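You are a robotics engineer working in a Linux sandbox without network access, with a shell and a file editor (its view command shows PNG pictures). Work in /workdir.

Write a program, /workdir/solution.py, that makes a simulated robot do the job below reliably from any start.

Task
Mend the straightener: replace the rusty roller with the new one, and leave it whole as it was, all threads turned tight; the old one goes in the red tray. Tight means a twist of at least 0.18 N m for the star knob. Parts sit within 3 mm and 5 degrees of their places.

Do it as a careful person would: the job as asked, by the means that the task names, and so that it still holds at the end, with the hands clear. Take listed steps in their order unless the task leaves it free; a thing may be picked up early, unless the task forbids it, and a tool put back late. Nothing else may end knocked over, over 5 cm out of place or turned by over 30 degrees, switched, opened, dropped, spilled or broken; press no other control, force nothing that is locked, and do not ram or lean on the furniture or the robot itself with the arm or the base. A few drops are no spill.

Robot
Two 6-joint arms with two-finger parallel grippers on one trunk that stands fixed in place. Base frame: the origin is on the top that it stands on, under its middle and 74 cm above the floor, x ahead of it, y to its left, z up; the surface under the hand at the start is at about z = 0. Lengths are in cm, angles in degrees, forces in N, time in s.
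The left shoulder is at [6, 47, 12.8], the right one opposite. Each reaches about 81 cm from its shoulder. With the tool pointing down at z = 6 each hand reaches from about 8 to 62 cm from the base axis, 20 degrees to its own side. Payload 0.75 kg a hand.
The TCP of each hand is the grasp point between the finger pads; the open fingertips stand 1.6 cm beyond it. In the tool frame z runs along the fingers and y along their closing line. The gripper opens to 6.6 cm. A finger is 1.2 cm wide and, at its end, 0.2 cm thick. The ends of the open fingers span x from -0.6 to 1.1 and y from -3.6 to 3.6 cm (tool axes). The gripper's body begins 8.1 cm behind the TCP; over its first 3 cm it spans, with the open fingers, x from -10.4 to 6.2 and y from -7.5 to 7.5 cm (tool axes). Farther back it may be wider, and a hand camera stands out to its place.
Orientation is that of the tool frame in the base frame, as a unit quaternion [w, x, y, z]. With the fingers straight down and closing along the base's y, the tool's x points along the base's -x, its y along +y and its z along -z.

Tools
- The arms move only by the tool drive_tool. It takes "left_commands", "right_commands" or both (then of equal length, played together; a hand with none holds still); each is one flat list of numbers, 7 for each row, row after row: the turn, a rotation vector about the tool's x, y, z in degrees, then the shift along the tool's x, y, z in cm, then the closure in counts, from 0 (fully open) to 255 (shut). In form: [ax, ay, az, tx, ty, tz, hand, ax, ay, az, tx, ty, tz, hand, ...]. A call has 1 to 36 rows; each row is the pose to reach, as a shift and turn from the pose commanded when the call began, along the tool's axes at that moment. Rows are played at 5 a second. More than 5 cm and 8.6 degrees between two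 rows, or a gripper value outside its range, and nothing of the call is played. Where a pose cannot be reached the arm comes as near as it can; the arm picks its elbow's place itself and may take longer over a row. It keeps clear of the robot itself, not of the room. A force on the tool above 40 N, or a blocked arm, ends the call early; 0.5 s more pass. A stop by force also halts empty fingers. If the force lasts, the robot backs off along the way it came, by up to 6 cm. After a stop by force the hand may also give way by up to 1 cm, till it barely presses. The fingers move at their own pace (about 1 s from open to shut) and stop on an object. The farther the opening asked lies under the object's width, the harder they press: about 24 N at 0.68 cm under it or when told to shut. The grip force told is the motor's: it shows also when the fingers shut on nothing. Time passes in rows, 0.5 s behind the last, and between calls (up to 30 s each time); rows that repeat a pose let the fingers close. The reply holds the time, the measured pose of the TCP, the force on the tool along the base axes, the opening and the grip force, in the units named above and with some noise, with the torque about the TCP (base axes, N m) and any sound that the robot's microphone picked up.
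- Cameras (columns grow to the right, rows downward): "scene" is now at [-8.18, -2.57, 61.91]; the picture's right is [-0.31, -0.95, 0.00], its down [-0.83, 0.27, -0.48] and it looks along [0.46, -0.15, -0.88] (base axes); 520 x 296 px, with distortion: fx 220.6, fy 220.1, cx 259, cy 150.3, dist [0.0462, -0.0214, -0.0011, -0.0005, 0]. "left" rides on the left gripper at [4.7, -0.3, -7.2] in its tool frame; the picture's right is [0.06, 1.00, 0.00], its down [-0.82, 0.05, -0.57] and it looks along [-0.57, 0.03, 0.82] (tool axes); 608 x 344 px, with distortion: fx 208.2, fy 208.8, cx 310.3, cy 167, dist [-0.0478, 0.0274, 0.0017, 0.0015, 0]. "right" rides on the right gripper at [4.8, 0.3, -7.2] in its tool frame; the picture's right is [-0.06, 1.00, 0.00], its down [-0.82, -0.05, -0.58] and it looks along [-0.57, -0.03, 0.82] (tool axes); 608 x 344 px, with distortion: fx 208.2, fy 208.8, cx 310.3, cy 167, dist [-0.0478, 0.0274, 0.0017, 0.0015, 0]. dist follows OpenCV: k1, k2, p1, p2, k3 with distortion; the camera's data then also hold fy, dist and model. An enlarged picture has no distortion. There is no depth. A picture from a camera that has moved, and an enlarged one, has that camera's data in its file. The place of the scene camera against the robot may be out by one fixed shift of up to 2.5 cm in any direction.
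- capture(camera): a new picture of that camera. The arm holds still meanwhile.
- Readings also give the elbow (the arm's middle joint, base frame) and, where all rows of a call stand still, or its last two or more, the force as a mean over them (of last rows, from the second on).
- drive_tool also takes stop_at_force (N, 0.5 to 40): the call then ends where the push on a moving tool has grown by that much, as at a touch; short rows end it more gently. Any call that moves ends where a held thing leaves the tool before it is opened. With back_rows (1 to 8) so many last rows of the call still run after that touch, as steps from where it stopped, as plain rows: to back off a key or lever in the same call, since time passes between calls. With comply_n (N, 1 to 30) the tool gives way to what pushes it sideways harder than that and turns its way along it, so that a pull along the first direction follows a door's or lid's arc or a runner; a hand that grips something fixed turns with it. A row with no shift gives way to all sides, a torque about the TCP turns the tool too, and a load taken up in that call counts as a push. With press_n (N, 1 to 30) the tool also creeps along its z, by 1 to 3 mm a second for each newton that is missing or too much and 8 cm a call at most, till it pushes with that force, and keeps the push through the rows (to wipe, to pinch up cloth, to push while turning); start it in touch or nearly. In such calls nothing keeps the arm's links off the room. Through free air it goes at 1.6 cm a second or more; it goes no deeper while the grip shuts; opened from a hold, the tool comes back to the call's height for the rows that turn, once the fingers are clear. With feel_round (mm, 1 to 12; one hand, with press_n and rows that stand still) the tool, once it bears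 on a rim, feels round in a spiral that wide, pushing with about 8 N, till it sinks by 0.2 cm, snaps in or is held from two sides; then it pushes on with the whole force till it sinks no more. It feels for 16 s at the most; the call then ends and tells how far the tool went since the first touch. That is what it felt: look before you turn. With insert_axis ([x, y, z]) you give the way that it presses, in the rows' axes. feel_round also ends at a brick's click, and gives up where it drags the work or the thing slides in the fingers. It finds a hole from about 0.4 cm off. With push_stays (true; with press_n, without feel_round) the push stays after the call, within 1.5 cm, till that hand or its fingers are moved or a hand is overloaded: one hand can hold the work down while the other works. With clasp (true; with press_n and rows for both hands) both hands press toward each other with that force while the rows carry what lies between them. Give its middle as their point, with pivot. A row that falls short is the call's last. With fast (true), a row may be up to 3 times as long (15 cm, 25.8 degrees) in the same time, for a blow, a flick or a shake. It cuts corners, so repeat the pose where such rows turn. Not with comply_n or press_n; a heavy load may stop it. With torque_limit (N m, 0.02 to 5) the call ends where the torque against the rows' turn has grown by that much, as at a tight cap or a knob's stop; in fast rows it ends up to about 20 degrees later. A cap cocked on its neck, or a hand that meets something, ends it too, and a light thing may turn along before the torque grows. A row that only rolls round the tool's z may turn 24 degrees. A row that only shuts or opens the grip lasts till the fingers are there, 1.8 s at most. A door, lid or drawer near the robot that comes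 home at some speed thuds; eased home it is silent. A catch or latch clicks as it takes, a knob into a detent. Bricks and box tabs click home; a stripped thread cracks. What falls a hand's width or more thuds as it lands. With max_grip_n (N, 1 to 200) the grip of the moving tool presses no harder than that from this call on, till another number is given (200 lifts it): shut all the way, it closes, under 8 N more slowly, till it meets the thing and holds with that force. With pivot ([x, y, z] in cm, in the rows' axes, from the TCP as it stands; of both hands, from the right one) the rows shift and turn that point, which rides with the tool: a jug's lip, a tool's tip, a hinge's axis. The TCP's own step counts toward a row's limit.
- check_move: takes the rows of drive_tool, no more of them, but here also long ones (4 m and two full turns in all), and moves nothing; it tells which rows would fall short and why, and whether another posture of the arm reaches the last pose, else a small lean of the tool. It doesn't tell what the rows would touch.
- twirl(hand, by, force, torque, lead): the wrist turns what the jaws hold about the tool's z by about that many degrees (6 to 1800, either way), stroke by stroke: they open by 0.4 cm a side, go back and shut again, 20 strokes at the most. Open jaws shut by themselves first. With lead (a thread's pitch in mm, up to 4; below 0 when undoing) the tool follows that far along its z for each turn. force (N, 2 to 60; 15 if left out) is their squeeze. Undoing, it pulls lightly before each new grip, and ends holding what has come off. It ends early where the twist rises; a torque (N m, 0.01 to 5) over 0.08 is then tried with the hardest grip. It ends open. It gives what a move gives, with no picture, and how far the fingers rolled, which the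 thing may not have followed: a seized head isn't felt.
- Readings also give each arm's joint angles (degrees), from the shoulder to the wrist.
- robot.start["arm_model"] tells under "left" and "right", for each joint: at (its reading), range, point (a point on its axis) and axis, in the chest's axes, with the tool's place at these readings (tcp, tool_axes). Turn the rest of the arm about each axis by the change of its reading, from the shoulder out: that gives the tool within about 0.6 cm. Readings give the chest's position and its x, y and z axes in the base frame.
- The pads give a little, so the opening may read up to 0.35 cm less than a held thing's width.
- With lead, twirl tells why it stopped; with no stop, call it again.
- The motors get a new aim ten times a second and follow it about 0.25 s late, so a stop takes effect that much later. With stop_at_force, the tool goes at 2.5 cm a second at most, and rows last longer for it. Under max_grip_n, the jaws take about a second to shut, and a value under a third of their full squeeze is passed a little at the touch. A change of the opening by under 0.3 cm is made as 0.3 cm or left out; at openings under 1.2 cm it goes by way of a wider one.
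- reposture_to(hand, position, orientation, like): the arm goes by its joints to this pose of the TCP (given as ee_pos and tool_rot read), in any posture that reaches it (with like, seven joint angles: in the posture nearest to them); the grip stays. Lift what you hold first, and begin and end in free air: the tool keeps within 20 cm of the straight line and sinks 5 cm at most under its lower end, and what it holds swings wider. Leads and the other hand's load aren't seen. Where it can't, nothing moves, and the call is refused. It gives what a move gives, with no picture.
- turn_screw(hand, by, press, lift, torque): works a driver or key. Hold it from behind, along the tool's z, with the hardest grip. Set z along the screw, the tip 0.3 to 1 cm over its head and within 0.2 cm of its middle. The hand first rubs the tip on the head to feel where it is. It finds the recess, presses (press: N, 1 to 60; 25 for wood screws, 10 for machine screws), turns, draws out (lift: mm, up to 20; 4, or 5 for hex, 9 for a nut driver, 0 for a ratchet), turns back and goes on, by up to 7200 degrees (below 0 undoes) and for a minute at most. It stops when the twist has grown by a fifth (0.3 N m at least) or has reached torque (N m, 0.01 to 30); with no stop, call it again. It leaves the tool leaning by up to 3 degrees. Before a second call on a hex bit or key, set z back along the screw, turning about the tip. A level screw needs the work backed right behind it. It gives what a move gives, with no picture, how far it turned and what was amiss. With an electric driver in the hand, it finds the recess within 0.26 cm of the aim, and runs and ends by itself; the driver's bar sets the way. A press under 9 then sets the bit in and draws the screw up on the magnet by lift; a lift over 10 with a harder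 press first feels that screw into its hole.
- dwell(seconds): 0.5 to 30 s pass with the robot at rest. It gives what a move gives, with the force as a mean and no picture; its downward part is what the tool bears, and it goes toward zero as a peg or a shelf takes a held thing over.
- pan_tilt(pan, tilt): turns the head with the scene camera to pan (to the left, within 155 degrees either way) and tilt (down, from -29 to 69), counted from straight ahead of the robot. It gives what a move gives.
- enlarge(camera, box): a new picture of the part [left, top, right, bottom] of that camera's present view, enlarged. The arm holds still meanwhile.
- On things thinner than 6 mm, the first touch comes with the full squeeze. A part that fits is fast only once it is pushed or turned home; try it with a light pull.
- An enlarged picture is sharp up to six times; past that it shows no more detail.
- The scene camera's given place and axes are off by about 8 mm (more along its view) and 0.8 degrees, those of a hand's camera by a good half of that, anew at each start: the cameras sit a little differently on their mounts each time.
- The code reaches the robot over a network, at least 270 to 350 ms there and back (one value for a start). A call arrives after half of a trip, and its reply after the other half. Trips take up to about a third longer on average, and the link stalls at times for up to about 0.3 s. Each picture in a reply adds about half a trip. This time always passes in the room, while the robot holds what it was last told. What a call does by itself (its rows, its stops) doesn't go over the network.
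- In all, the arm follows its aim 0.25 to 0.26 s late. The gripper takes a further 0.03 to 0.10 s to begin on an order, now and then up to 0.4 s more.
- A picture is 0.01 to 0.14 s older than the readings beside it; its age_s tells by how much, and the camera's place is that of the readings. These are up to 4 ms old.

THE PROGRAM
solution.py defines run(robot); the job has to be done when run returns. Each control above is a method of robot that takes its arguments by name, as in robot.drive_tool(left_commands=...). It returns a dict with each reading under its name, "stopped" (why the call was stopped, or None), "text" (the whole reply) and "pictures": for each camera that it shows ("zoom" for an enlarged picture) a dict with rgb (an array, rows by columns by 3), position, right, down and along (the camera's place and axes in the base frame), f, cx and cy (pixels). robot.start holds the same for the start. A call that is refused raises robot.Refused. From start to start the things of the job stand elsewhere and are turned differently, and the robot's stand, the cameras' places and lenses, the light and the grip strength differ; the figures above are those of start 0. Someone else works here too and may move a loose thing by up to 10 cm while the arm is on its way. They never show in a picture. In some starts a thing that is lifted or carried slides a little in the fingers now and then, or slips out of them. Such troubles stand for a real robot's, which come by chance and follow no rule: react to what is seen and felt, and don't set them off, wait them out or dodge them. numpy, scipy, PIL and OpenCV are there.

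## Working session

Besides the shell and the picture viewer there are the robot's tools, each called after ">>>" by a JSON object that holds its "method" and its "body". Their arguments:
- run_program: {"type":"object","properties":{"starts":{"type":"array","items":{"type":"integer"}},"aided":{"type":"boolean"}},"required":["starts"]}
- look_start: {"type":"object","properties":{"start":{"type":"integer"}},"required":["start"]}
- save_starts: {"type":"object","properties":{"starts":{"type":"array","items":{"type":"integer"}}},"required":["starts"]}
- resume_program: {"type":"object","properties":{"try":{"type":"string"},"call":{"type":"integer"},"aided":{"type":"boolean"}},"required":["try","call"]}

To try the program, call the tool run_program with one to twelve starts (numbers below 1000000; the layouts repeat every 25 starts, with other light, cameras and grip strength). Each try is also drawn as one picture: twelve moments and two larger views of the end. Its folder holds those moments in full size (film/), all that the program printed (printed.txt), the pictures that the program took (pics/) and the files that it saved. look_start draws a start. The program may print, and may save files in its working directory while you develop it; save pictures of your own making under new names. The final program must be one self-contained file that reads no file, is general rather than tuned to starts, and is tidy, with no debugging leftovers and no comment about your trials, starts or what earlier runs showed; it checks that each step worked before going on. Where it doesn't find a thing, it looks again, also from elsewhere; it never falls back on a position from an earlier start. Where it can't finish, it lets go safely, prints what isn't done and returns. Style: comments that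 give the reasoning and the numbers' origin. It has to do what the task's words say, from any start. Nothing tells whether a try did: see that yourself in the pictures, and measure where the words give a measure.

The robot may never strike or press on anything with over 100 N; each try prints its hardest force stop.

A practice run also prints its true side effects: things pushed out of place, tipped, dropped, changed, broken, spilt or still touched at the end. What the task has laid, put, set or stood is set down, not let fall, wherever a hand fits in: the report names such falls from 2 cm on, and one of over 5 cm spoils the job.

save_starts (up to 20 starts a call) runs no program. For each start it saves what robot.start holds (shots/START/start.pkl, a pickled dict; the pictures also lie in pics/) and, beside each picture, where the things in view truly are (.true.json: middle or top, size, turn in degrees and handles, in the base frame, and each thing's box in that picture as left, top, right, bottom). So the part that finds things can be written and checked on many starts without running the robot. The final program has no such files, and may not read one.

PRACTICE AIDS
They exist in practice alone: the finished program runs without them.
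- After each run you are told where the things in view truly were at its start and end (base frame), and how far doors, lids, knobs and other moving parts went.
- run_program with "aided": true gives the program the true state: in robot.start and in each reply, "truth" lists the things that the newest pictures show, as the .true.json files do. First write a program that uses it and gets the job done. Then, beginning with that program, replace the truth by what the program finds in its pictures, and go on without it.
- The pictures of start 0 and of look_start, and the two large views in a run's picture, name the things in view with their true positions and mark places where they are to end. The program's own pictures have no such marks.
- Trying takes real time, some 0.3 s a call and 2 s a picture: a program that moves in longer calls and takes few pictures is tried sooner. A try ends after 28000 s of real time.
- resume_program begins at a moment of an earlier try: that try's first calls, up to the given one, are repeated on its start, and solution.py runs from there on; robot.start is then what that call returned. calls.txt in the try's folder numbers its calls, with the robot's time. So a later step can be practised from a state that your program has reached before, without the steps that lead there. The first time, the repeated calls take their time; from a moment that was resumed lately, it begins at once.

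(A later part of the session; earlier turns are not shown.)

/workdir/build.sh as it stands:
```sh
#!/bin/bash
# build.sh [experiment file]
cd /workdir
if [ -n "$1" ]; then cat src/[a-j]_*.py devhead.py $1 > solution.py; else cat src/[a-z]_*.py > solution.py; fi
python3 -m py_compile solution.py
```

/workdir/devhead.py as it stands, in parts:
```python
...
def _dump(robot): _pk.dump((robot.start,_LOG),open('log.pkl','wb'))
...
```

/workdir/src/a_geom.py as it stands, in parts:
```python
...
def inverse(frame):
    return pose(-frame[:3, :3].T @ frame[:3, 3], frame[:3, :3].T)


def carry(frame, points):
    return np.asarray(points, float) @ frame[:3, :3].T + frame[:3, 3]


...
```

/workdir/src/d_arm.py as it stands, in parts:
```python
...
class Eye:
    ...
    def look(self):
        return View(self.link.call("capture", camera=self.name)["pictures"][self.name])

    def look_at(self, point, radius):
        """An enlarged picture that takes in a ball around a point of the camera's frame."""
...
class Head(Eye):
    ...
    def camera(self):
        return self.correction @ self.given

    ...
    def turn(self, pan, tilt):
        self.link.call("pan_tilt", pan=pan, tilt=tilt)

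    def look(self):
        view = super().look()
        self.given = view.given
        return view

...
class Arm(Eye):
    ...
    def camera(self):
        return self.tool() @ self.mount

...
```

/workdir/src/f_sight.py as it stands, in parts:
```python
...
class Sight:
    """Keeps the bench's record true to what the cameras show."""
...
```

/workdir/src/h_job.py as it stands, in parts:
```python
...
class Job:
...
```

View /workdir/tmp/a.png

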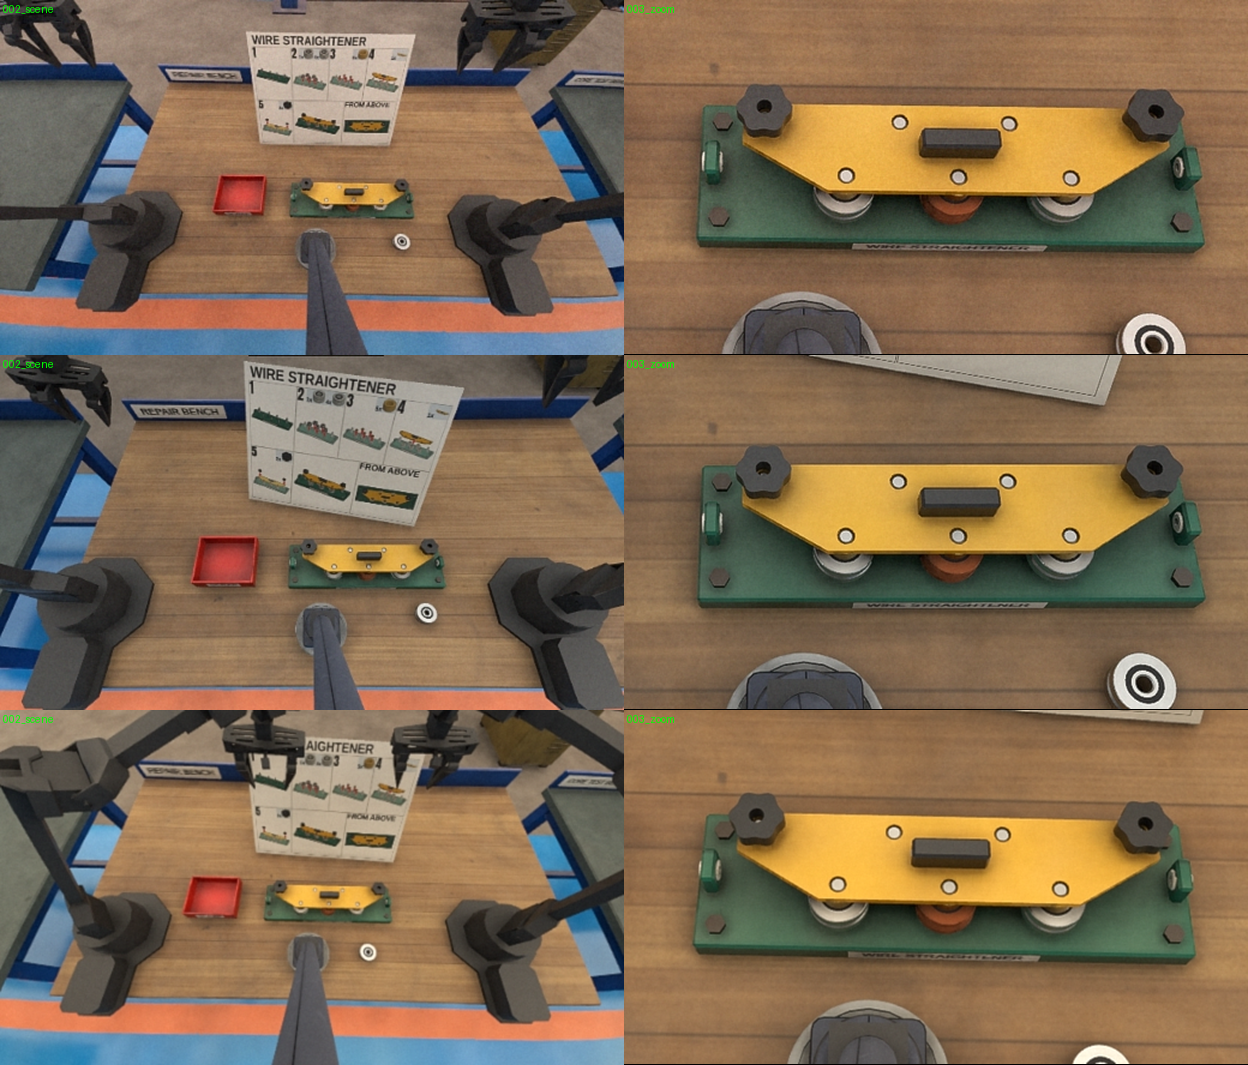

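```bash
cd /workdir; cp e.py tmp/e_full.py; cat > tmp/e_scene.py <<'E'

def run(robot):
    job=Job(robot);head=job.sight.head
    for pan,tilt in Sight.HEAD_POSES:
        head.turn(pan,tilt);head.look()
        if pan==0 and tilt>50: head.look_at(carry(inverse(head.camera()),(14,-8,0)),13)
    _dump(robot)
E
./build.sh tmp/e_scene.py; grep -v " roll \|regrip" runs/011_start13/printed.txt | awk 'NR>11' | grep -v "clasp.*knob\|settle.*w4.[45]" | cut -c1-215 | sed -n 1,125p
```

```text
[16 46s] ===== take off the second knob
[18 46s] calibrate left True
[19 55s] follow right miss[-0.92 -0.11 -0.11  0.06 -0.12  0.2 ] [ 33.93 -46.87  21.8 ] h0.1 lean[-0.12  0.92] F[6.5 0.6 2.6] M[-0.04  0.08 -0.1 ] w6.6
[20 59s] follow left miss[ 0.03  0.32 -0.26 -0.23 -0.07  0.17] [18.87  8.05 15.83] h-99.3 lean[ 0.32 -0.03] F[ 2.8 -7.9  1.2] M[ 0.09 -0.07  0.05] w6.6
[21 59s] orient left True turn[2.63 1.95 0.35] shift[ 0.42  3.31 -0.33]
[22 65s] follow left miss[-0.28  0.11  0.59  0.14 -0.07  0.17] [15.22  7.41 13.13] h-75.6 lean[0.12 0.28] F[ 3.3 -9.   0.7] M[ 0.09 -0.01 -0.13] w4.8
[23 65s] orient left True turn[2.48 1.93 0.35] shift[-0.13  0.02 -0.4 ]
[24 65s] spot left second star knob True [15.39  7.3   6.13] r[ 0.2  -0.21 29.15] rel [ 1.93 12.46  6.13] r[ 0.2  -0.21 30.1 ] true [([15.9, 7.5, 7.1], -90.0, 0)]
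[35 79s] settle miss[-0.22 -0.03 -0.15  0.01 -0.09  0.2 ] [15.35  7.43  8.1 ] h-74.9 lean[-0.03  0.22] F[-1.1  5.9 -0.3] M[-0.03  0.02 -0.07] w4.8
[71 149s]    touch True miss[ 0.01  0.02 -0.83 -0.01 -0.01  0.73] [15.42  7.29  8.99] h73.1 lean[ 0.03 -0.13] F[  1.1  -6.1 -16. ] M[-0.3  -0.06 -0.12] w3.32
[72 150s] comes_off False [15.4   7.28  8.99] h73.8 lean[-0.03 -0.05] F[ 2.4 -7.2  0.3] M[ 0.09  0.13 -0.12] w3.3
[77 161s]    touch True miss[-0.35 -0.25 -1.    0.03 -0.18  0.  ] [15.34  7.47  9.86] h73.3 lean[-0.04 -0.04] F[ 0.  -0.6 -4.3] M[-0.1   0.   -0.04] w3.32
[77 161s] comes_off True [15.34  7.47  9.86] h73.3 lean[-0.04 -0.04] F[ 0.  -0.6 -4.3] M[-0.1   0.   -0.04] w3.32
[79 163s] inspect second star knob True held [0.11 0.01 2.23] axis[-0.55 -0.6 ] yaw-134.6 rel [ 1.81 12.66  9.2 ] r[ 0.14  0.87 29.52] true [([15.8, 7.8, 10.2], -151.0, 1)]
[81 175s] follow left miss[-0.06 -0.37  0.19  0.17 -0.05  0.07] [23.75  8.02  3.65] h-166.2 lean[-1.04  0.52] F[-0.5 -1.1  2.8] M[0.04 0.07 0.11] w3.32
[82 176s]    touch True miss[ 0.02 -0.13 -0.05  0.01 -0.16  0.  ] [23.91  8.13  2.42] h-165.9 lean[-0.81  0.43] F[ 0.1 -1.3  2.6] M[ 0.08  0.06 -0.05] w3.32
[83 178s]    touch True miss[ 0.23  0.01 -0.15 -0.17  0.08 -0.15] [24.09  7.89  2.27] h-165.8 lean[-0.67  0.22] F[-0.2  3.2  0. ] M[ 0.02  0.04 -0.09] w3.32
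[84 179s]    touch True miss[ 0.55  0.28 -0.14 -0.21  0.18 -0.42] [24.13  7.79  2.24] h-165.8 lean[-0.4 -0.1] F[ 2.8 -3.7 10.6] M[ 0.23  0.12 -0.03] w3.32
[84 179s] lower miss[ 0.55  0.28 -0.14 -0.21  0.18  0.18] [24.13  7.79  2.24] h-165.8 lean[-0.4 -0.1] F[ 2.8 -3.7 10.6] M[ 0.23  0.12 -0.03] w3.32
[87 183s] release second star knob at [24.18  7.93  0.02] r[ -0.24   0.24 148.72]
[88 183s] orient left True turn[ 3.42  1.04 -0.1 ] shift[-0.03  0.09  0.04]
[89 183s] spot left second star knob True [24.35  7.98  0.38] r[-0.32 -1.03 28.18] rel [10.89 13.28  0.38] r[-0.31 -1.04 29.13] true [([24.5, 8.3, 1.1], -31.0, 0)]
[89 183s] ===== take off the first knob
[91 183s] calibrate right True
[92 192s] follow left miss[ 1.62 -0.91 -0.18  0.28 -0.01  0.44] [33.73 47.02 21.56] h0.2 lean[-0.91 -1.62] F[4.6 0.2 1.7] M[ 0.06 -0.15 -0.05] w4.8
[93 197s] follow right miss[ 1.1   0.56 -0.01 -0.52  0.42  0.68] [ 15.46 -18.07  15.32] h-262.3 lean[ 0.56 -1.1 ] F[0.3 0.3 2.7] M[-0.1  -0.05 -0.09] w6.6
[94 197s] orient right True turn[-0.81 -0.89 -1.43] shift[0.   1.02 0.1 ]
[95 202s] follow right miss[ 0.8  -0.2  -0.65  0.33  0.2   0.54] [ 14.61 -17.86  12.76] h75.7 lean[-0.2 -0.8] F[0.1 0.7 2.7] M[-0.11  0.    0.11] w4.8
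[96 202s] orient right True turn[-0.81 -0.94 -1.39] shift[-0.    1.03  0.09]
[97 202s] spot right first star knob True [ 14.92 -17.59   6.14] r[-0.14  0.02 29.06] rel [  1.88 -12.44   6.14] r[-0.14  0.02 30.01] true [([15.9, -17.5, 7.1], -90.0, 0)]
[102 210s] settle miss[ 0.05 -0.    0.04 -0.05  0.03 -0.06] [ 14.99 -17.68   8.36] h75.0 lean[-0.   -0.05] F[-2.  -5.7 -1.6] M[ 0.06 -0.08  0.03] w4.8
[146 289s]    touch True miss[ 0.4  -0.09 -0.15  0.04  0.05  0.61] [ 14.95 -17.59   9.29] h-137.2 lean[0.04 0.1 ] F[  0.2   1.7 -22.6] M[ 0.2  -0.14  0.04] w3.32
[147 290s] comes_off False [ 14.95 -17.59   9.29] h-137.2 lean[0.04 0.1 ] F[ 1.5  3.8 -2.2] M[-0.14  0.1  -0.01] w3.32
[153 303s]    touch True miss[ 0.44  0.17 -0.61 -0.07  0.27 -0.01] [ 14.89 -17.96   9.65] h-137.2 lean[-0.04 -0.67] F[-0.1 -0.6 -4.5] M[ 0.09 -0.02  0.01] w3.32
[153 303s] comes_off True [ 14.89 -17.96   9.65] h-137.2 lean[-0.04 -0.67] F[-0.1 -0.6 -4.5] M[ 0.09 -0.02  0.01] w3.32
[155 305s] inspect first star knob True held [ 0.29 -0.    2.05] axis[-0.51  0.13] yaw16.5 rel [  2.08 -12.81   9.16] r[-0.62 -0.25 27.33] true [([16.0, -17.9, 10.1], -152.0, 1)]
[156 314s] follow right miss[-0.08 -0.03 -0.48  0.04 -0.01 -0.08] [ 24.16 -19.8    3.64] h43.4 lean[0.25 0.52] F[0.7 0.4 2.9] M[-0.06  0.05  0.09] w3.32
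[157 316s]    touch True miss[ 0.11 -0.21 -0.12 -0.02 -0.04 -0.04] [ 24.22 -19.77   2.3 ] h43.0 lean[0.08 0.34] F[0.2 1.8 3. ] M[-0.07  0.02  0.09] w3.32
[158 317s]    touch True miss[ 0.21 -0.17  0.25 -0.03 -0.03 -0.21] [ 24.23 -19.78   2.17] h42.7 lean[0.12 0.23] F[ 0.6 -0.5 11.3] M[-0.24  0.06  0.08] w3.32
[159 318s]    touch True miss[ 0.21 -0.17  0.25 -0.03 -0.04 -0.49] [ 24.23 -19.77   2.15] h42.7 lean[0.12 0.23] F[-3.5 -3.8 16.3] M[-0.18  0.07 -0.11] w3.32
[159 318s] lower miss[ 0.21 -0.17  0.25 -0.03 -0.04  0.11] [ 24.23 -19.77   2.15] h42.7 lean[0.12 0.23] F[-3.5 -3.8 16.3] M[-0.18  0.07 -0.11] w3.32
[162 322s] release first star knob at [ 23.9  -20.14   0.11] r[  -0.86   -0.79 -153.72]
[163 322s] orient right False turn[-0.81 -0.94 -1.39] shift[-0.    1.03  0.09]
[164 322s] spot right first star knob True [ 23.83 -20.09   0.06] r[-0.07 -0.1  26.26] rel [ 10.83 -14.78   0.06] r[-0.07 -0.1  27.21] true [([24.7, -20.3, 1.1], 27.0, 0)]
[164 322s] ===== take off the bridge plate
[165 327s] follow right miss[ 0.31  0.88 -0.2  -0.16  0.05  0.03] [13.41 -4.82 12.92] h89.2 lean[ 0.88 -0.31] F[-2.4 -8.4 -2.5] M[ 0.11  0.01 -0.1 ] w3.42
[166 327s] orient right True turn[-0.74 -1.23 -1.49] shift[0.09 0.91 0.18]
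[166 327s] spot right bridge plate True [13.23 -5.23  5.53] r[ 0.33 -1.1  -0.95] rel [-0.02 -0.11  5.53] r[ 0.34 -1.1   0.  ] true [([14.1, -5.0, 6.7], -90.0, 1)]
[169 334s] settle miss[ 0.3   0.05  0.06 -0.01  0.01 -0.06] [13.26 -4.78  8.  ] h89.0 lean[ 0.05 -0.3 ] F[-0.6 -1.2 -2.1] M[-0.03  0.    0.05] w3.42
[170 335s] clasp bridge plate [13.27 -4.75  8.03] h88.8 lean[ 0.14 -0.06] F[-0.7 -2.   0.3] M[0.12 0.02 0.1 ] w1.36
[172 337s] inspect bridge plate True held [ 0.51 -0.02  2.45] axis[0.16 0.51] yaw-90.1 rel [-0.01 -0.27  7.88] r[-0.95 -0.4  -0.08] true [([14.1, -5.1, 9.1], -90.0, 1)]
[173 344s] follow right miss[-0.75 -0.67 -0.17  0.27 -0.49 -0.26] [27.75 -5.    4.2 ] h89.0 lean[-1.19  0.6 ] F[ 2.4  6.2 -3. ] M[ 0.18 -0.09 -0.23] w1.36
[174 346s]    touch True miss[-0.56  0.14 -0.09  0.06 -0.15 -0.24] [27.95 -5.33  2.88] h88.9 lean[-0.37  0.42] F[-1.8  1.4  3.9] M[ 0.08 -0.05 -0.08] w1.36
[174 346s] lower miss[-0.56  0.14 -0.09  0.06 -0.15 -0.24] [27.95 -5.33  2.88] h88.9 lean[-0.37  0.42] F[-1.8  1.4  3.9] M[ 0.08 -0.05 -0.08] w1.36
[177 350s] release bridge plate at [27.93 -5.82  0.42] r[ 0.56 -0.14 -0.95]
[178 350s] orient right False turn[-0.74 -1.23 -1.49] shift[0.09 0.91 0.18]
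[178 350s] spot right bridge plate True [27.88 -5.73  0.16] r[ 0.54 -0.02 -1.94] rel [14.64 -0.36  0.16] r[ 0.54 -0.01 -0.98] true [([28.7, -5.8, 1.3], -91.0, 0)]
[178 350s] ===== find the rusty roller
[179 354s] follow right miss[ 0.45  0.64 -0.25 -0.08  0.26 -0.14] [13.33 -5.38 15.14] h60.2 lean[ 0.64 -0.45] F[2.  7.7 0.6] M[ 0.13 -0.02  0.05] w6.56
[180 354s] orient right True turn[-0.83 -1.09 -1.75] shift[0.13 0.86 0.16]
[180 354s] ===== take off its collar
[181 358s] follow right miss[-0.14  0.33  0.13  0.03  0.16 -0.3 ] [11.32 -4.95 11.52] h89.9 lean[0.33 0.14] F[0.1 1.3 3.5] M[-0.11  0.   -0.04] w3.36
[182 358s] orient right True turn[-0.85 -1.   -1.38] shift[0.28 0.96 0.15]
[183 358s] spot right collar True [11.32 -5.08  4.47] r[-1.3   0.22 -0.  ] rel [-1.93  0.01  4.47] r[-1.3   0.21  0.95] true []
[189 367s] settle miss[ 0.03  0.1   0.08 -0.03 -0.02 -0.02] [11.38 -4.77  6.24] h89.9 lean[ 0.1  -0.03] F[ 0.5  0.  -3. ] M[-0.08  0.07 -0.01] w3.36
[190 368s] clasp collar [11.33 -4.72  6.26] h-269.9 lean[-0.06  0.13] F[ 0.9 -0.8  0.6] M[-0.08 -0.01 -0.1 ] w1.98
[192 371s] inspect collar True held [0.39 0.   1.78] axis[-0.55 -0.16] yaw-89.9 rel [-1.91 -0.    7.41] r[-0.67  0.13  1.11] true []
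[193 375s] follow right miss[-0.61  0.34  0.16 -0.13 -0.1  -0.2 ] [  2.13 -21.53   3.48] h-269.9 lean[0.5  1.16] F[1.9 2.3 1.9] M[-0.09  0.02  0.09] w1.98
[194 377s]    touch True miss[-0.29  0.5   0.16 -0.07 -0.06  0.02] [  2.07 -21.56   1.96] h-269.9 lean[0.66 0.84] F[1.2 1.2 6.6] M[-0.15 -0.02 -0.05] w1.98
[195 378s]    touch True miss[-0.29  0.5   0.16 -0.07 -0.07 -0.21] [  2.07 -21.55   1.89] h-269.9 lean[0.66 0.84] F[-1.5 -3.3 15.6] M[-0.19  0.   -0.12] w1.98
[196 379s]    touch True miss[-0.12  0.5   0.16 -0.08 -0.13 -0.29] [  2.08 -21.5    1.67] h-269.9 lean[0.66 0.68] F[ 1.1 -4.5 21.9] M[-0.24  0.05  0.14] w1.98
[196 379s] lower miss[-0.12  0.5   0.16 -0.08 -0.13  0.31] [  2.08 -21.5    1.67] h-269.9 lean[0.66 0.68] F[ 1.1 -4.5 21.9] M[-0.24  0.05  0.14] w1.98
[199 383s] release collar at [  2.1  -21.87  -0.1 ] r[ 0.12 -0.5  -0.17]
[200 383s] orient right False turn[-0.85 -1.   -1.38] shift[0.28 0.96 0.15]
[201 383s] spot right collar True [  2.02 -21.97   0.06] r[-1.24 -0.06 -0.01] rel [-10.94 -17.03   0.06] r[-1.24 -0.07  0.95] true []
[201 383s] ===== put the rusty roller in the red tray
[202 389s] follow right miss[-1.08 -1.31  0.    0.45 -0.04  0.62] [ 33.54 -46.96  21.38] h-0.0 lean[-1.31  1.08] F[-4.   1.  -4.1] M[ 0.01 -0.09 -0.11] w3.38
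[203 396s] follow left miss[-1.88  0.38 -0.12 -0.2  -0.44  1.3 ] [11.55 -4.96  8.05] h-89.9 lean[0.38 1.88] F[-0.7 10.6 -1.1] M[ 0.06  0.04 -0.02] w5.4
[204 396s] orient left False turn[ 3.42  1.04 -0.1 ] shift[-0.03  0.09  0.04]
[205 396s] spot left rusty roller True [11.73 -5.33  3.1 ] r[-0.57 -1.2   0.01] rel [-1.52 -0.23  3.1 ] r[-0.56 -1.21  0.96] true [([12.1, -5.0, 3.4], -90.0, 0)]
[206 399s] follow left miss[-0.52  0.13  0.33  0.02 -0.03  0.53] [11.71 -5.61  9.51] h-90.3 lean[0.13 0.52] F[-0.7  2.9 -1.4] M[ 0.07 -0.04  0.07] w5.4
[207 399s] orient left False turn[ 3.42  1.04 -0.1 ] shift[-0.03  0.09  0.04]
[208 399s] spot left rusty roller True [11.82 -5.3   3.08] r[-0.66 -1.41  0.01] rel [-1.43 -0.2   3.08] r[-0.65 -1.42  0.96] true [([12.1, -5.0, 3.4], -90.0, 0)]
[217 412s] settle miss[-0.11  0.05  0.09  0.04 -0.03 -0.05] [11.78 -5.58  5.08] h-90.1 lean[0.05 0.11] F[-1.   2.2 -2.7] M[-0.1   0.01 -0.08] w5.4
[218 414s] clasp rusty roller [11.73 -5.62  5.18] h-90.0 lean[-0.11 -0.06] F[-0.8  3.8  0.2] M[-0.11  0.02 -0.1 ] w3.96
[220 416s] inspect rusty roller True held [0.22 0.03 2.07] axis[ 0.94 -1.44] yaw90.0 rel [-1.45 -0.09  7.93] r[-0.42 -1.25  1.14] true [([12.2, -4.9, 8.3], -90.0, 0)]
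[221 422s] follow left miss[ 1.37 -0.02  0.44  0.03  0.21 -0.3 ] [14.94 25.69  9.73] h-31.6 lean[-1.58 -2.1 ] F[ 2.3 -4.  -0.8] M[ 0.06 -0.02 -0.08] w3.96
[222 422s] orient left False turn[ 3.42  1.04 -0.1 ] shift[-0.03  0.09  0.04]
[222 422s] spot left red tray True [14.71 25.64 -0.13] r[-0.41 -1.52 -0.87] rel [ 0.95 30.78 -0.13] r[-0.4  -1.52  0.09] true [([15.0, 26.0, 0.4], -90.0, None)]
[223 424s] follow left miss[ 1.01  0.44 -0.53 -0.08  0.12 -0.3 ] [15.05 25.78  4.23] h-30.6 lean[-1.1  -1.77] F[ 1.1 -0.1  2.1] M[0.05 0.1  0.05] w3.96
[224 426s]    touch True miss[ 0.42  0.01  0.29  0.02  0.1  -0.17] [14.95 25.8   2.8 ] h-31.4 lean[-1.54 -1.15] F[-1.1  2.3 12.6] M[ 0.43 -0.09  0.08] w3.96
[225 427s]    touch True miss[ 0.27 -0.07  0.18 -0.01  0.11 -0.22] [14.98 25.79  2.55] h-31.3 lean[-1.62 -1.01] F[ 0.   3.5 14.2] M[ 0.42 -0.06 -0.14] w3.96
[225 427s] lower miss[ 0.27 -0.07  0.18 -0.01  0.11  0.08] [14.98 25.79  2.55] h-31.3 lean[-1.62 -1.01] F[ 0.   3.5 14.2] M[ 0.42 -0.06 -0.14] w3.96
[228 431s] release rusty roller at [14.76 25.89  0.48] r[-0.21  0.2  58.94]
[229 431s] orient left False turn[ 3.42  1.04 -0.1 ] shift[-0.03  0.09  0.04]
[230 431s] spot left rusty roller True [14.83 25.93  0.7 ] r[-0.28 -1.76 -0.01] rel [ 1.06 31.08  0.7 ] r[-0.27 -1.77  0.95] true [([15.1, 26.4, 1.4], -31.0, 0)]
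[230 431s] ===== put on the new roller
[231 436s] follow left miss[ 0.93 -1.03 -0.4   0.16 -0.08  0.48] [33.85 47.09 21.52] h0.4 lean[-1.03 -0.93] F[-6.  -1.9 -3.4] M[ 0.04 -0.05  0.07] w5.36
[232 447s] follow right miss[ 0.93  1.21  0.3  -0.31  0.3   0.66] [ -0.05 -15.14   6.23] h-195.3 lean[ 1.21 -0.93] F[ 1.4 -5.5  1.1] M[-0.1   0.02 -0.12] w5.4
[233 447s] orient right False turn[-0.85 -1.   -1.38] shift[0.28 0.96 0.15]
[234 447s] spot right new roller True [  0.38 -15.37   0.11] r[-0.39 -0.48  0.  ] rel [-12.7  -10.46   0.11] r[-0.39 -0.49  0.95] true [([1.0, -14.9, 1.0], 154.0, 0)]
[239 455s] settle miss[ 0.05 -0.05  0.16  0.04  0.03 -0.03] [  0.04 -15.31   2.08] h-195.2 lean[-0.05 -0.05] F[ 0.4 -2.3 -2.9] M[ 0.04 -0.02 -0.06] w5.4
[240 457s] clasp new roller [ -0.02 -15.31   2.16] h-194.8 lean[ 0.15 -0.32] F[ 0.9 -3.4  0.1] M[ 0.09  0.05 -0.02] w3.84
[242 459s] inspect new roller True held [ 0.37 -0.    2.13] axis[0.04 0.06] yaw-14.8 rel [-12.77 -10.67   1.26] r[-0.55  0.15  0.95] true [([1.0, -15.2, 2.2], 153.0, 1)]
[243 468s] follow right miss[ 0.15 -0.33 -0.2  -0.21  0.06  0.02] [11.56 -4.78  9.66] h89.4 lean[-0.39 -0.19] F[-1.7 -8.7 -2.6] M[ 0.12 -0.04  0.11] w3.82
[245 468s] inspect new roller True held [ 0.38 -0.    2.57] axis[-0.22  0.16] yaw-14.8 rel [-1.71 -0.07  7.1 ] r[ -0.5   -0.08 -74.8 ] true [([12.3, -5.1, 8.1], 75.0, 1)]
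[245 468s] orient right True turn[-0.79 -1.04 -1.38] shift[0.29 0.98 0.17]
[249 473s] settle miss[-0.05 -0.04  0.    0.   -0.05  0.1 ] [11.36 -4.68  8.82] h89.4 lean[-0.2   0.27] F[-0.6  2.3 -3.8] M[-0.12  0.05 -0.09] w3.82
[250 475s]   touch True miss[-0.04  0.13  0.   -0.01  0.01 -0.13] [11.37 -4.73  8.2 ] h89.4 lean[-0.04  0.27] F[-0.4  1.8  1.5] M[-0.05  0.04 -0.04] w3.82
[251 477s]    touch True miss[ 0.03  0.04  0.16 -0.02 -0.04 -0.13] [11.38 -4.68  5.1 ] h89.3 lean[-0.12  0.19] F[-0.6  0.9  0.9] M[-0.1   0.05 -0.05] w3.82
[252 478s]    touch True miss[ 0.03  0.04  0.16 -0.03 -0.02 -0.35] [11.39 -4.7   5.02] h89.3 lean[-0.12  0.19] F[-0.6  0.5  9. ] M[-0.1   0.04 -0.03] w3.82
[252 478s] lower miss[ 0.03  0.04  0.16 -0.03 -0.02 -0.05] [11.39 -4.7   5.02] h89.3 lean[-0.12  0.19] F[-0.6  0.5  9. ] M[-0.1   0.04 -0.03] w3.82
[253 478s] inspect new roller True held [ 0.42 -0.    2.56] axis[-1.19  0.2 ] yaw-14.8 rel [-1.87 -0.02  2.46] r[ -0.8   -0.72 -74.96] true [([12.1, -5.0, 3.4], 76.0, 0)]
[256 483s] release new roller at [11.33 -5.17  2.47] r[ -0.93  -0.7  -75.91]
[257 483s] orient right True turn[-0.8  -1.04 -1.37] shift[0.3  0.94 0.18]
[258 483s] spot right new roller True [11.29 -5.15  2.4 ] r[-1.26  0.17 -0.01] rel [-1.96 -0.05  2.4 ] r[-1.26  0.16  0.95] true [([12.1, -5.0, 3.4], 75.0, 0)]
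[258 483s] ===== put back the collar
[259 488s] follow right miss[-0.76  0.41  0.11 -0.15 -0.21 -0.18] [  2.1  -21.47   7.07] h-255.1 lean[0.41 0.76] F[0.  0.9 2.7] M[-0.09  0.03 -0.1 ] w3.42
[260 488s] orient right False turn[-0.8  -1.04 -1.37] shift[0.3  0.94 0.18]
[261 488s] spot right collar True [  2.09 -21.94   0.11] r[-1.1  -0.56 -0.  ] rel [-10.88 -17.     0.11] r[-1.09 -0.57  0.95] true []
[263 494s] settle miss[-0.11 -0.26  0.43  0.05 -0.01  0.1 ] [  1.98 -21.64   1.84] h-255.4 lean[-0.26  0.11] F[-1.3  4.9 -0.8] M[ 0.01 -0.08 -0.06] w3.42
[264 495s] clasp collar [  2.02 -21.81   1.83] h-255.4 lean[-0.29 -0.3 ] F[-0.7  1.8 -0.8] M[ 0.06  0.02 -0.1 ] w1.84
[266 497s] inspect collar True held [ 0.09 -0.01  1.66] axis[-0.51  0.34] yaw-75.4 rel [-10.9  -16.8    1.65] r[-0.52 -0.32  1.2 ] true []
[267 501s] follow right miss[ 0.22 -0.52  0.21  0.15  0.05 -0.02] [11.2  -5.07  9.23] h88.5 lean[-0.84  0.3 ] F[-0.2 -8.6 -0.8] M[0.12 0.04 0.09] w1.84
[269 501s] inspect collar True held [ 0.08 -0.01  1.66] axis[-0.05  0.24] yaw-75.3 rel [-2.07 -0.04  7.56] r[  0.15   0.63 -15.22] true []
```

>>> {"method": "run_program", "body": {"starts": [25,26,27,28,29,30,31,32,33,34,35,36], "aided": true}}

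```text
start 25: the program ran to its end; ended at 10 s after 9 calls; force stops 0; side effects: none; picture: runs/012_start25/film.png
truly, at the start (base frame, cm): roller middle [12.1, -2.8, 3.4], turned -90.0 degrees; roller middle [15.9, -6.4, 3.4], turned -90.0 degrees; new roller middle [3.5, -20.9, 1.0], turned -82.0 degrees; roller middle [15.9, -13.6, 3.4], turned -90.0 degrees; roller middle [12.1, -17.2, 3.4], turned -90.0 degrees; bridge plate middle [14.1, -10.0, 6.8], turned -90.0 degrees; star knob middle [15.9, 2.5, 7.1], turned -90.0 degrees; star knob middle [15.9, -22.5, 7.1], turned -90.0 degrees; rusty roller middle [12.1, -10.0, 3.4], turned -90.0 degrees; red tray top [15.0, 21.0, 0.4], turned -90.0 degrees; red tray middle [15.0, 21.0, 1.8], turned -90.0 degrees
truly, at the end (base frame, cm): roller middle [12.1, -2.8, 3.4], turned -90.0 degrees; brass collar middle [12.1, -2.8, 4.9], turned -90.0 degrees; roller middle [15.9, -6.4, 3.4], turned -90.0 degrees; new roller middle [3.5, -20.9, 1.0], turned -82.0 degrees; brass collar middle [12.1, -10.0, 4.9], turned -90.0 degrees; roller middle [15.9, -13.6, 3.4], turned -90.0 degrees; roller middle [12.1, -17.2, 3.4], turned -90.0 degrees; brass collar middle [12.1, -17.2, 4.9], turned -90.0 degrees; bridge plate middle [14.1, -10.0, 6.8], turned -90.0 degrees; star knob middle [15.9, 2.5, 7.1], turned -90.0 degrees; star knob middle [15.9, -22.5, 7.1], turned -90.0 degrees; rusty roller middle [12.1, -10.0, 3.4], turned -90.0 degrees; red tray top [15.0, 21.0, 0.4], turned -90.0 degrees; red tray middle [15.0, 21.0, 1.8], turned -90.0 degrees

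start 26: the program ran to its end; ended at 9 s after 9 calls; force stops 0; side effects: none; picture: runs/012_start26/film.png
truly, at the start (base frame, cm): roller middle [12.1, -2.8, 3.4], turned -90.0 degrees; new roller middle [3.6, -21.9, 1.0], turned -116.0 degrees; roller middle [12.1, -17.2, 3.4], turned -90.0 degrees; bridge plate middle [14.1, -10.0, 6.8], turned -90.0 degrees; star knob middle [15.9, 2.5, 7.1], turned -90.0 degrees; star knob middle [15.9, -22.5, 7.1], turned -90.0 degrees; rusty roller middle [12.1, -10.0, 3.4], turned -90.0 degrees; red tray top [15.0, 21.0, 0.4], turned -90.0 degrees; red tray middle [15.0, 21.0, 1.8], turned -90.0 degrees; leaflet middle [38.1, -4.4, 13.3], turned -101.0 degrees
truly, at the end (base frame, cm): roller middle [12.1, -2.8, 3.4], turned -90.0 degrees; brass collar middle [12.1, -2.8, 4.9], turned -90.0 degrees; new roller middle [3.6, -21.9, 1.0], turned -116.0 degrees; brass collar middle [12.1, -10.0, 4.9], turned -90.0 degrees; roller middle [12.1, -17.2, 3.4], turned -90.0 degrees; brass collar middle [12.1, -17.2, 4.9], turned -90.0 degrees; bridge plate middle [14.1, -10.0, 6.8], turned -90.0 degrees; star knob middle [15.9, 2.5, 7.1], turned -90.0 degrees; star knob middle [15.9, -22.5, 7.1], turned -90.0 degrees; rusty roller middle [12.1, -10.0, 3.4], turned -90.0 degrees; red tray top [15.0, 21.0, 0.4], turned -90.0 degrees; red tray middle [15.0, 21.0, 1.8], turned -90.0 degrees; leaflet middle [38.1, -4.4, 13.3], turned -101.0 degrees

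start 27: the program ran to its end; ended at 10 s after 9 calls; force stops 0; side effects: none; picture: runs/012_start27/film.png
truly, at the start (base frame, cm): roller middle [12.1, -2.8, 3.4], turned -90.0 degrees; new roller middle [-2.6, -31.9, 1.0], turned -35.0 degrees; roller middle [12.1, -17.2, 3.4], turned -90.0 degrees; bridge plate middle [14.1, -10.0, 6.8], turned -90.0 degrees; star knob middle [15.9, 2.5, 7.1], turned -90.0 degrees; star knob middle [15.9, -22.5, 7.1], turned -90.0 degrees; rusty roller middle [12.1, -10.0, 3.4], turned -90.0 degrees; red tray top [15.0, 21.0, 0.4], turned -90.0 degrees; leaflet middle [38.8, -9.7, 13.3], turned -79.0 degrees; red tray middle [15.0, 21.0, 1.8], turned -90.0 degrees
truly, at the end (base frame, cm): roller middle [12.1, -2.8, 3.4], turned -90.0 degrees; brass collar middle [12.1, -2.8, 4.9], turned -90.0 degrees; brass collar middle [12.1, -10.0, 4.9], turned -90.0 degrees; roller middle [12.1, -17.2, 3.4], turned -90.0 degrees; brass collar middle [12.1, -17.2, 4.9], turned -90.0 degrees; bridge plate middle [14.1, -10.0, 6.8], turned -90.0 degrees; star knob middle [15.9, 2.5, 7.1], turned -90.0 degrees; star knob middle [15.9, -22.5, 7.1], turned -90.0 degrees; rusty roller middle [12.1, -10.0, 3.4], turned -90.0 degrees; red tray top [15.0, 21.0, 0.4], turned -90.0 degrees; leaflet middle [38.8, -9.7, 13.3], turned -79.0 degrees; red tray middle [15.0, 21.0, 1.8], turned -90.0 degrees

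start 28: the program ran to its end; ended at 10 s after 9 calls; force stops 0; side effects: none; picture: runs/012_start28/film.png
truly, at the start (base frame, cm): roller middle [12.1, -2.8, 3.4], turned -90.0 degrees; new roller middle [5.7, -31.6, 1.0], turned -127.0 degrees; roller middle [12.1, -17.2, 3.4], turned -90.0 degrees; bridge plate middle [14.1, -10.0, 6.8], turned -90.0 degrees; star knob middle [15.9, 2.5, 7.1], turned -90.0 degrees; star knob middle [15.9, -22.5, 7.1], turned -90.0 degrees; rusty roller middle [12.1, -10.0, 3.4], turned -90.0 degrees; red tray top [15.0, 21.0, 0.4], turned -90.0 degrees; leaflet middle [40.3, -1.1, 13.3], turned -98.0 degrees; red tray middle [15.0, 21.0, 1.8], turned -90.0 degrees
truly, at the end (base frame, cm): roller middle [12.1, -2.8, 3.4], turned -90.0 degrees; brass collar middle [12.1, -2.8, 4.9], turned -90.0 degrees; brass collar middle [12.1, -10.0, 4.9], turned -90.0 degrees; roller middle [12.1, -17.2, 3.4], turned -90.0 degrees; brass collar middle [12.1, -17.2, 4.9], turned -90.0 degrees; bridge plate middle [14.1, -10.0, 6.8], turned -90.0 degrees; star knob middle [15.9, 2.5, 7.1], turned -90.0 degrees; star knob middle [15.9, -22.5, 7.1], turned -90.0 degrees; rusty roller middle [12.1, -10.0, 3.4], turned -90.0 degrees; red tray top [15.0, 21.0, 0.4], turned -90.0 degrees; leaflet middle [40.3, -1.1, 13.3], turned -98.0 degrees; red tray middle [15.0, 21.0, 1.8], turned -90.0 degrees

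start 29: the program ran to its end; ended at 9 s after 9 calls; force stops 0; side effects: none; picture: runs/012_start29/film.png
truly, at the start (base frame, cm): roller middle [12.1, -2.8, 3.4], turned -90.0 degrees; new roller middle [2.5, -22.4, 1.0], turned 139.0 degrees; roller middle [12.1, -17.2, 3.4], turned -90.0 degrees; bridge plate middle [14.1, -10.0, 6.8], turned -90.0 degrees; star knob middle [15.9, 2.5, 7.1], turned -90.0 degrees; star knob middle [15.9, -22.5, 7.1], turned -90.0 degrees; rusty roller middle [12.1, -10.0, 3.4], turned -90.0 degrees; red tray top [15.0, 21.0, 0.4], turned -90.0 degrees; leaflet middle [43.1, -3.2, 13.3], turned -90.0 degrees; red tray middle [15.0, 21.0, 1.8], turned -90.0 degrees
truly, at the end (base frame, cm): roller middle [12.1, -2.8, 3.4], turned -90.0 degrees; brass collar middle [12.1, -2.8, 4.9], turned -90.0 degrees; new roller middle [2.5, -22.4, 1.0], turned 139.0 degrees; brass collar middle [12.1, -10.0, 4.9], turned -90.0 degrees; roller middle [12.1, -17.2, 3.4], turned -90.0 degrees; brass collar middle [12.1, -17.2, 4.9], turned -90.0 degrees; bridge plate middle [14.1, -10.0, 6.8], turned -90.0 degrees; star knob middle [15.9, 2.5, 7.1], turned -90.0 degrees; star knob middle [15.9, -22.5, 7.1], turned -90.0 degrees; rusty roller middle [12.1, -10.0, 3.4], turned -90.0 degrees; red tray top [15.0, 21.0, 0.4], turned -90.0 degrees; leaflet middle [43.1, -3.2, 13.3], turned -90.0 degrees; red tray middle [15.0, 21.0, 1.8], turned -90.0 degrees

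start 30: the program ran to its end; ended at 10 s after 9 calls; force stops 0; side effects: none; picture: runs/012_start30/film.png
truly, at the start (base frame, cm): roller middle [12.1, -2.8, 3.4], turned -90.0 degrees; new roller middle [8.4, -34.4, 1.0], turned 116.0 degrees; roller middle [12.1, -17.2, 3.4], turned -90.0 degrees; bridge plate middle [14.1, -10.0, 6.8], turned -90.0 degrees; star knob middle [15.9, 2.5, 7.1], turned -90.0 degrees; star knob middle [15.9, -22.5, 7.1], turned -90.0 degrees; rusty roller middle [12.1, -10.0, 3.4], turned -90.0 degrees; red tray top [15.0, 21.0, 0.4], turned -90.0 degrees; leaflet middle [42.6, -0.7, 13.3], turned -92.0 degrees; red tray middle [15.0, 21.0, 1.8], turned -90.0 degrees
truly, at the end (base frame, cm): roller middle [12.1, -2.8, 3.4], turned -90.0 degrees; brass collar middle [12.1, -2.8, 4.9], turned -90.0 degrees; brass collar middle [12.1, -10.0, 4.9], turned -90.0 degrees; roller middle [12.1, -17.2, 3.4], turned -90.0 degrees; brass collar middle [12.1, -17.2, 4.9], turned -90.0 degrees; bridge plate middle [14.1, -10.0, 6.8], turned -90.0 degrees; star knob middle [15.9, 2.5, 7.1], turned -90.0 degrees; star knob middle [15.9, -22.5, 7.1], turned -90.0 degrees; rusty roller middle [12.1, -10.0, 3.4], turned -90.0 degrees; red tray top [15.0, 21.0, 0.4], turned -90.0 degrees; leaflet middle [42.6, -0.7, 13.3], turned -92.0 degrees; red tray middle [15.0, 21.0, 1.8], turned -90.0 degrees

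start 31: the program ran to its end; ended at 9 s after 9 calls; force stops 0; side effects: none; picture: runs/012_start31/film.png
truly, at the start (base frame, cm): roller middle [12.1, -2.8, 3.4], turned -90.0 degrees; new roller middle [22.4, -11.7, 1.0], turned -37.0 degrees; roller middle [12.1, -17.2, 3.4], turned -90.0 degrees; bridge plate middle [14.1, -10.0, 6.8], turned -90.0 degrees; star knob middle [15.9, 2.5, 7.1], turned -90.0 degrees; star knob middle [15.9, -22.5, 7.1], turned -90.0 degrees; rusty roller middle [12.1, -10.0, 3.4], turned -90.0 degrees; red tray top [15.0, 21.0, 0.4], turned -90.0 degrees; leaflet middle [42.1, -13.7, 13.3], turned -74.0 degrees; red tray middle [15.0, 21.0, 1.8], turned -90.0 degrees
truly, at the end (base frame, cm): roller middle [12.1, -2.8, 3.4], turned -90.0 degrees; brass collar middle [12.1, -2.8, 4.9], turned -90.0 degrees; new roller middle [22.4, -11.7, 1.0], turned -37.0 degrees; brass collar middle [12.1, -10.0, 4.9], turned -90.0 degrees; roller middle [12.1, -17.2, 3.4], turned -90.0 degrees; brass collar middle [12.1, -17.2, 4.9], turned -90.0 degrees; bridge plate middle [14.1, -10.0, 6.8], turned -90.0 degrees; star knob middle [15.9, 2.5, 7.1], turned -90.0 degrees; star knob middle [15.9, -22.5, 7.1], turned -90.0 degrees; rusty roller middle [12.1, -10.0, 3.4], turned -90.0 degrees; red tray top [15.0, 21.0, 0.4], turned -90.0 degrees; leaflet middle [42.1, -13.7, 13.3], turned -74.0 degrees; red tray middle [15.0, 21.0, 1.8], turned -90.0 degrees

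start 32: the program ran to its end; ended at 9 s after 9 calls; force stops 0; side effects: none; picture: runs/012_start32/film.png
truly, at the start (base frame, cm): roller middle [12.1, -2.8, 3.4], turned -90.0 degrees; new roller middle [3.1, -25.6, 1.0], turned -74.0 degrees; roller middle [12.1, -17.2, 3.4], turned -90.0 degrees; bridge plate middle [14.1, -10.0, 6.8], turned -90.0 degrees; star knob middle [15.9, 2.5, 7.1], turned -90.0 degrees; star knob middle [15.9, -22.5, 7.1], turned -90.0 degrees; rusty roller middle [12.1, -10.0, 3.4], turned -90.0 degrees; red tray top [15.0, 21.0, 0.4], turned -90.0 degrees; red tray middle [15.0, 21.0, 1.8], turned -90.0 degrees
truly, at the end (base frame, cm): roller middle [12.1, -2.8, 3.4], turned -90.0 degrees; brass collar middle [12.1, -2.8, 4.9], turned -90.0 degrees; new roller middle [3.1, -25.6, 1.0], turned -74.0 degrees; brass collar middle [12.1, -10.0, 4.9], turned -90.0 degrees; roller middle [12.1, -17.2, 3.4], turned -90.0 degrees; brass collar middle [12.1, -17.2, 4.9], turned -90.0 degrees; bridge plate middle [14.1, -10.0, 6.8], turned -90.0 degrees; star knob middle [15.9, 2.5, 7.1], turned -90.0 degrees; star knob middle [15.9, -22.5, 7.1], turned -90.0 degrees; rusty roller middle [12.1, -10.0, 3.4], turned -90.0 degrees; red tray top [15.0, 21.0, 0.4], turned -90.0 degrees; red tray middle [15.0, 21.0, 1.8], turned -90.0 degrees

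start 33: the program ran to its end; ended at 10 s after 9 calls; force stops 0; side effects: none; picture: runs/012_start33/film.png
truly, at the start (base frame, cm): roller middle [12.1, -2.8, 3.4], turned -90.0 degrees; new roller middle [2.4, -16.1, 1.0], turned -17.0 degrees; roller middle [12.1, -17.2, 3.4], turned -90.0 degrees; bridge plate middle [14.1, -10.0, 6.8], turned -90.0 degrees; star knob middle [15.9, 2.5, 7.1], turned -90.0 degrees; star knob middle [15.9, -22.5, 7.1], turned -90.0 degrees; rusty roller middle [12.1, -10.0, 3.4], turned -90.0 degrees; red tray top [15.0, 21.0, 0.4], turned -90.0 degrees; leaflet middle [41.2, -20.1, 13.3], turned -78.0 degrees; red tray middle [15.0, 21.0, 1.8], turned -90.0 degrees
truly, at the end (base frame, cm): roller middle [12.1, -2.8, 3.4], turned -90.0 degrees; brass collar middle [12.1, -2.8, 4.9], turned -90.0 degrees; new roller middle [2.4, -16.1, 1.0], turned -17.0 degrees; brass collar middle [12.1, -10.0, 4.9], turned -90.0 degrees; roller middle [12.1, -17.2, 3.4], turned -90.0 degrees; brass collar middle [12.1, -17.2, 4.9], turned -90.0 degrees; bridge plate middle [14.1, -10.0, 6.8], turned -90.0 degrees; star knob middle [15.9, 2.5, 7.1], turned -90.0 degrees; star knob middle [15.9, -22.5, 7.1], turned -90.0 degrees; rusty roller middle [12.1, -10.0, 3.4], turned -90.0 degrees; red tray top [15.0, 21.0, 0.4], turned -90.0 degrees; leaflet middle [41.2, -20.1, 13.3], turned -78.0 degrees; red tray middle [15.0, 21.0, 1.8], turned -90.0 degrees

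start 34: the program ran to its end; ended at 10 s after 9 calls; force stops 0; side effects: none; picture: runs/012_start34/film.png
truly, at the start (base frame, cm): roller middle [12.1, -2.8, 3.4], turned -90.0 degrees; new roller middle [0.7, -18.7, 1.0], turned -19.0 degrees; roller middle [12.1, -17.2, 3.4], turned -90.0 degrees; bridge plate middle [14.1, -10.0, 6.8], turned -90.0 degrees; star knob middle [15.9, 2.5, 7.1], turned -90.0 degrees; star knob middle [15.9, -22.5, 7.1], turned -90.0 degrees; rusty roller middle [12.1, -10.0, 3.4], turned -90.0 degrees; red tray top [15.0, 21.0, 0.4], turned -90.0 degrees; red tray middle [15.0, 21.0, 1.8], turned -90.0 degrees; leaflet middle [38.8, -6.1, 13.3], turned -84.0 degrees
truly, at the end (base frame, cm): roller middle [12.1, -2.8, 3.4], turned -90.0 degrees; brass collar middle [12.1, -2.8, 4.9], turned -90.0 degrees; new roller middle [0.7, -18.7, 1.0], turned -19.0 degrees; brass collar middle [12.1, -10.0, 4.9], turned -90.0 degrees; roller middle [12.1, -17.2, 3.4], turned -90.0 degrees; brass collar middle [12.1, -17.2, 4.9], turned -90.0 degrees; bridge plate middle [14.1, -10.0, 6.8], turned -90.0 degrees; star knob middle [15.9, 2.5, 7.1], turned -90.0 degrees; star knob middle [15.9, -22.5, 7.1], turned -90.0 degrees; rusty roller middle [12.1, -10.0, 3.4], turned -90.0 degrees; red tray top [15.0, 21.0, 0.4], turned -90.0 degrees; red tray middle [15.0, 21.0, 1.8], turned -90.0 degrees; leaflet middle [38.8, -6.1, 13.3], turned -84.0 degrees

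start 35: the program ran to its end; ended at 10 s after 9 calls; force stops 0; side effects: none; picture: runs/012_start35/film.png
truly, at the start (base frame, cm): roller middle [12.1, -2.8, 3.4], turned -90.0 degrees; new roller middle [12.1, -32.1, 1.0], turned -19.0 degrees; roller middle [12.1, -17.2, 3.4], turned -90.0 degrees; bridge plate middle [14.1, -10.0, 6.8], turned -90.0 degrees; star knob middle [15.9, 2.5, 7.1], turned -90.0 degrees; star knob middle [15.9, -22.5, 7.1], turned -90.0 degrees; rusty roller middle [12.1, -10.0, 3.4], turned -90.0 degrees; red tray top [15.0, 21.0, 0.4], turned -90.0 degrees; leaflet middle [41.0, -7.5, 13.3], turned -103.0 degrees; red tray middle [15.0, 21.0, 1.8], turned -90.0 degrees
truly, at the end (base frame, cm): roller middle [12.1, -2.8, 3.4], turned -90.0 degrees; brass collar middle [12.1, -2.8, 4.9], turned -90.0 degrees; new roller middle [12.1, -32.1, 1.0], turned -19.0 degrees; brass collar middle [12.1, -10.0, 4.9], turned -90.0 degrees; roller middle [12.1, -17.2, 3.4], turned -90.0 degrees; brass collar middle [12.1, -17.2, 4.9], turned -90.0 degrees; bridge plate middle [14.1, -10.0, 6.8], turned -90.0 degrees; star knob middle [15.9, 2.5, 7.1], turned -90.0 degrees; star knob middle [15.9, -22.5, 7.1], turned -90.0 degrees; rusty roller middle [12.1, -10.0, 3.4], turned -90.0 degrees; red tray top [15.0, 21.0, 0.4], turned -90.0 degrees; leaflet middle [41.0, -7.5, 13.3], turned -103.0 degrees; red tray middle [15.0, 21.0, 1.8], turned -90.0 degrees

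start 36: the program ran to its end; ended at 10 s after 9 calls; force stops 0; side effects: none; picture: runs/012_start36/film.png
truly, at the start (base frame, cm): roller middle [12.1, -2.8, 3.4], turned -90.0 degrees; new roller middle [24.7, -27.8, 1.0], turned -41.0 degrees; roller middle [12.1, -17.2, 3.4], turned -90.0 degrees; bridge plate middle [14.1, -10.0, 6.8], turned -90.0 degrees; star knob middle [15.9, 2.5, 7.1], turned -90.0 degrees; star knob middle [15.9, -22.5, 7.1], turned -90.0 degrees; rusty roller middle [12.1, -10.0, 3.4], turned -90.0 degrees; red tray top [15.0, 21.0, 0.4], turned -90.0 degrees; leaflet middle [40.7, -14.2, 13.3], turned -85.0 degrees; red tray middle [15.0, 21.0, 1.8], turned -90.0 degrees
truly, at the end (base frame, cm): roller middle [12.1, -2.8, 3.4], turned -90.0 degrees; brass collar middle [12.1, -2.8, 4.9], turned -90.0 degrees; new roller middle [24.7, -27.8, 1.0], turned -41.0 degrees; brass collar middle [12.1, -10.0, 4.9], turned -90.0 degrees; roller middle [12.1, -17.2, 3.4], turned -90.0 degrees; brass collar middle [12.1, -17.2, 4.9], turned -90.0 degrees; bridge plate middle [14.1, -10.0, 6.8], turned -90.0 degrees; star knob middle [15.9, 2.5, 7.1], turned -90.0 degrees; star knob middle [15.9, -22.5, 7.1], turned -90.0 degrees; rusty roller middle [12.1, -10.0, 3.4], turned -90.0 degrees; red tray top [15.0, 21.0, 0.4], turned -90.0 degrees; leaflet middle [40.7, -14.2, 13.3], turned -85.0 degrees; red tray middle [15.0, 21.0, 1.8], turned -90.0 degrees
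```

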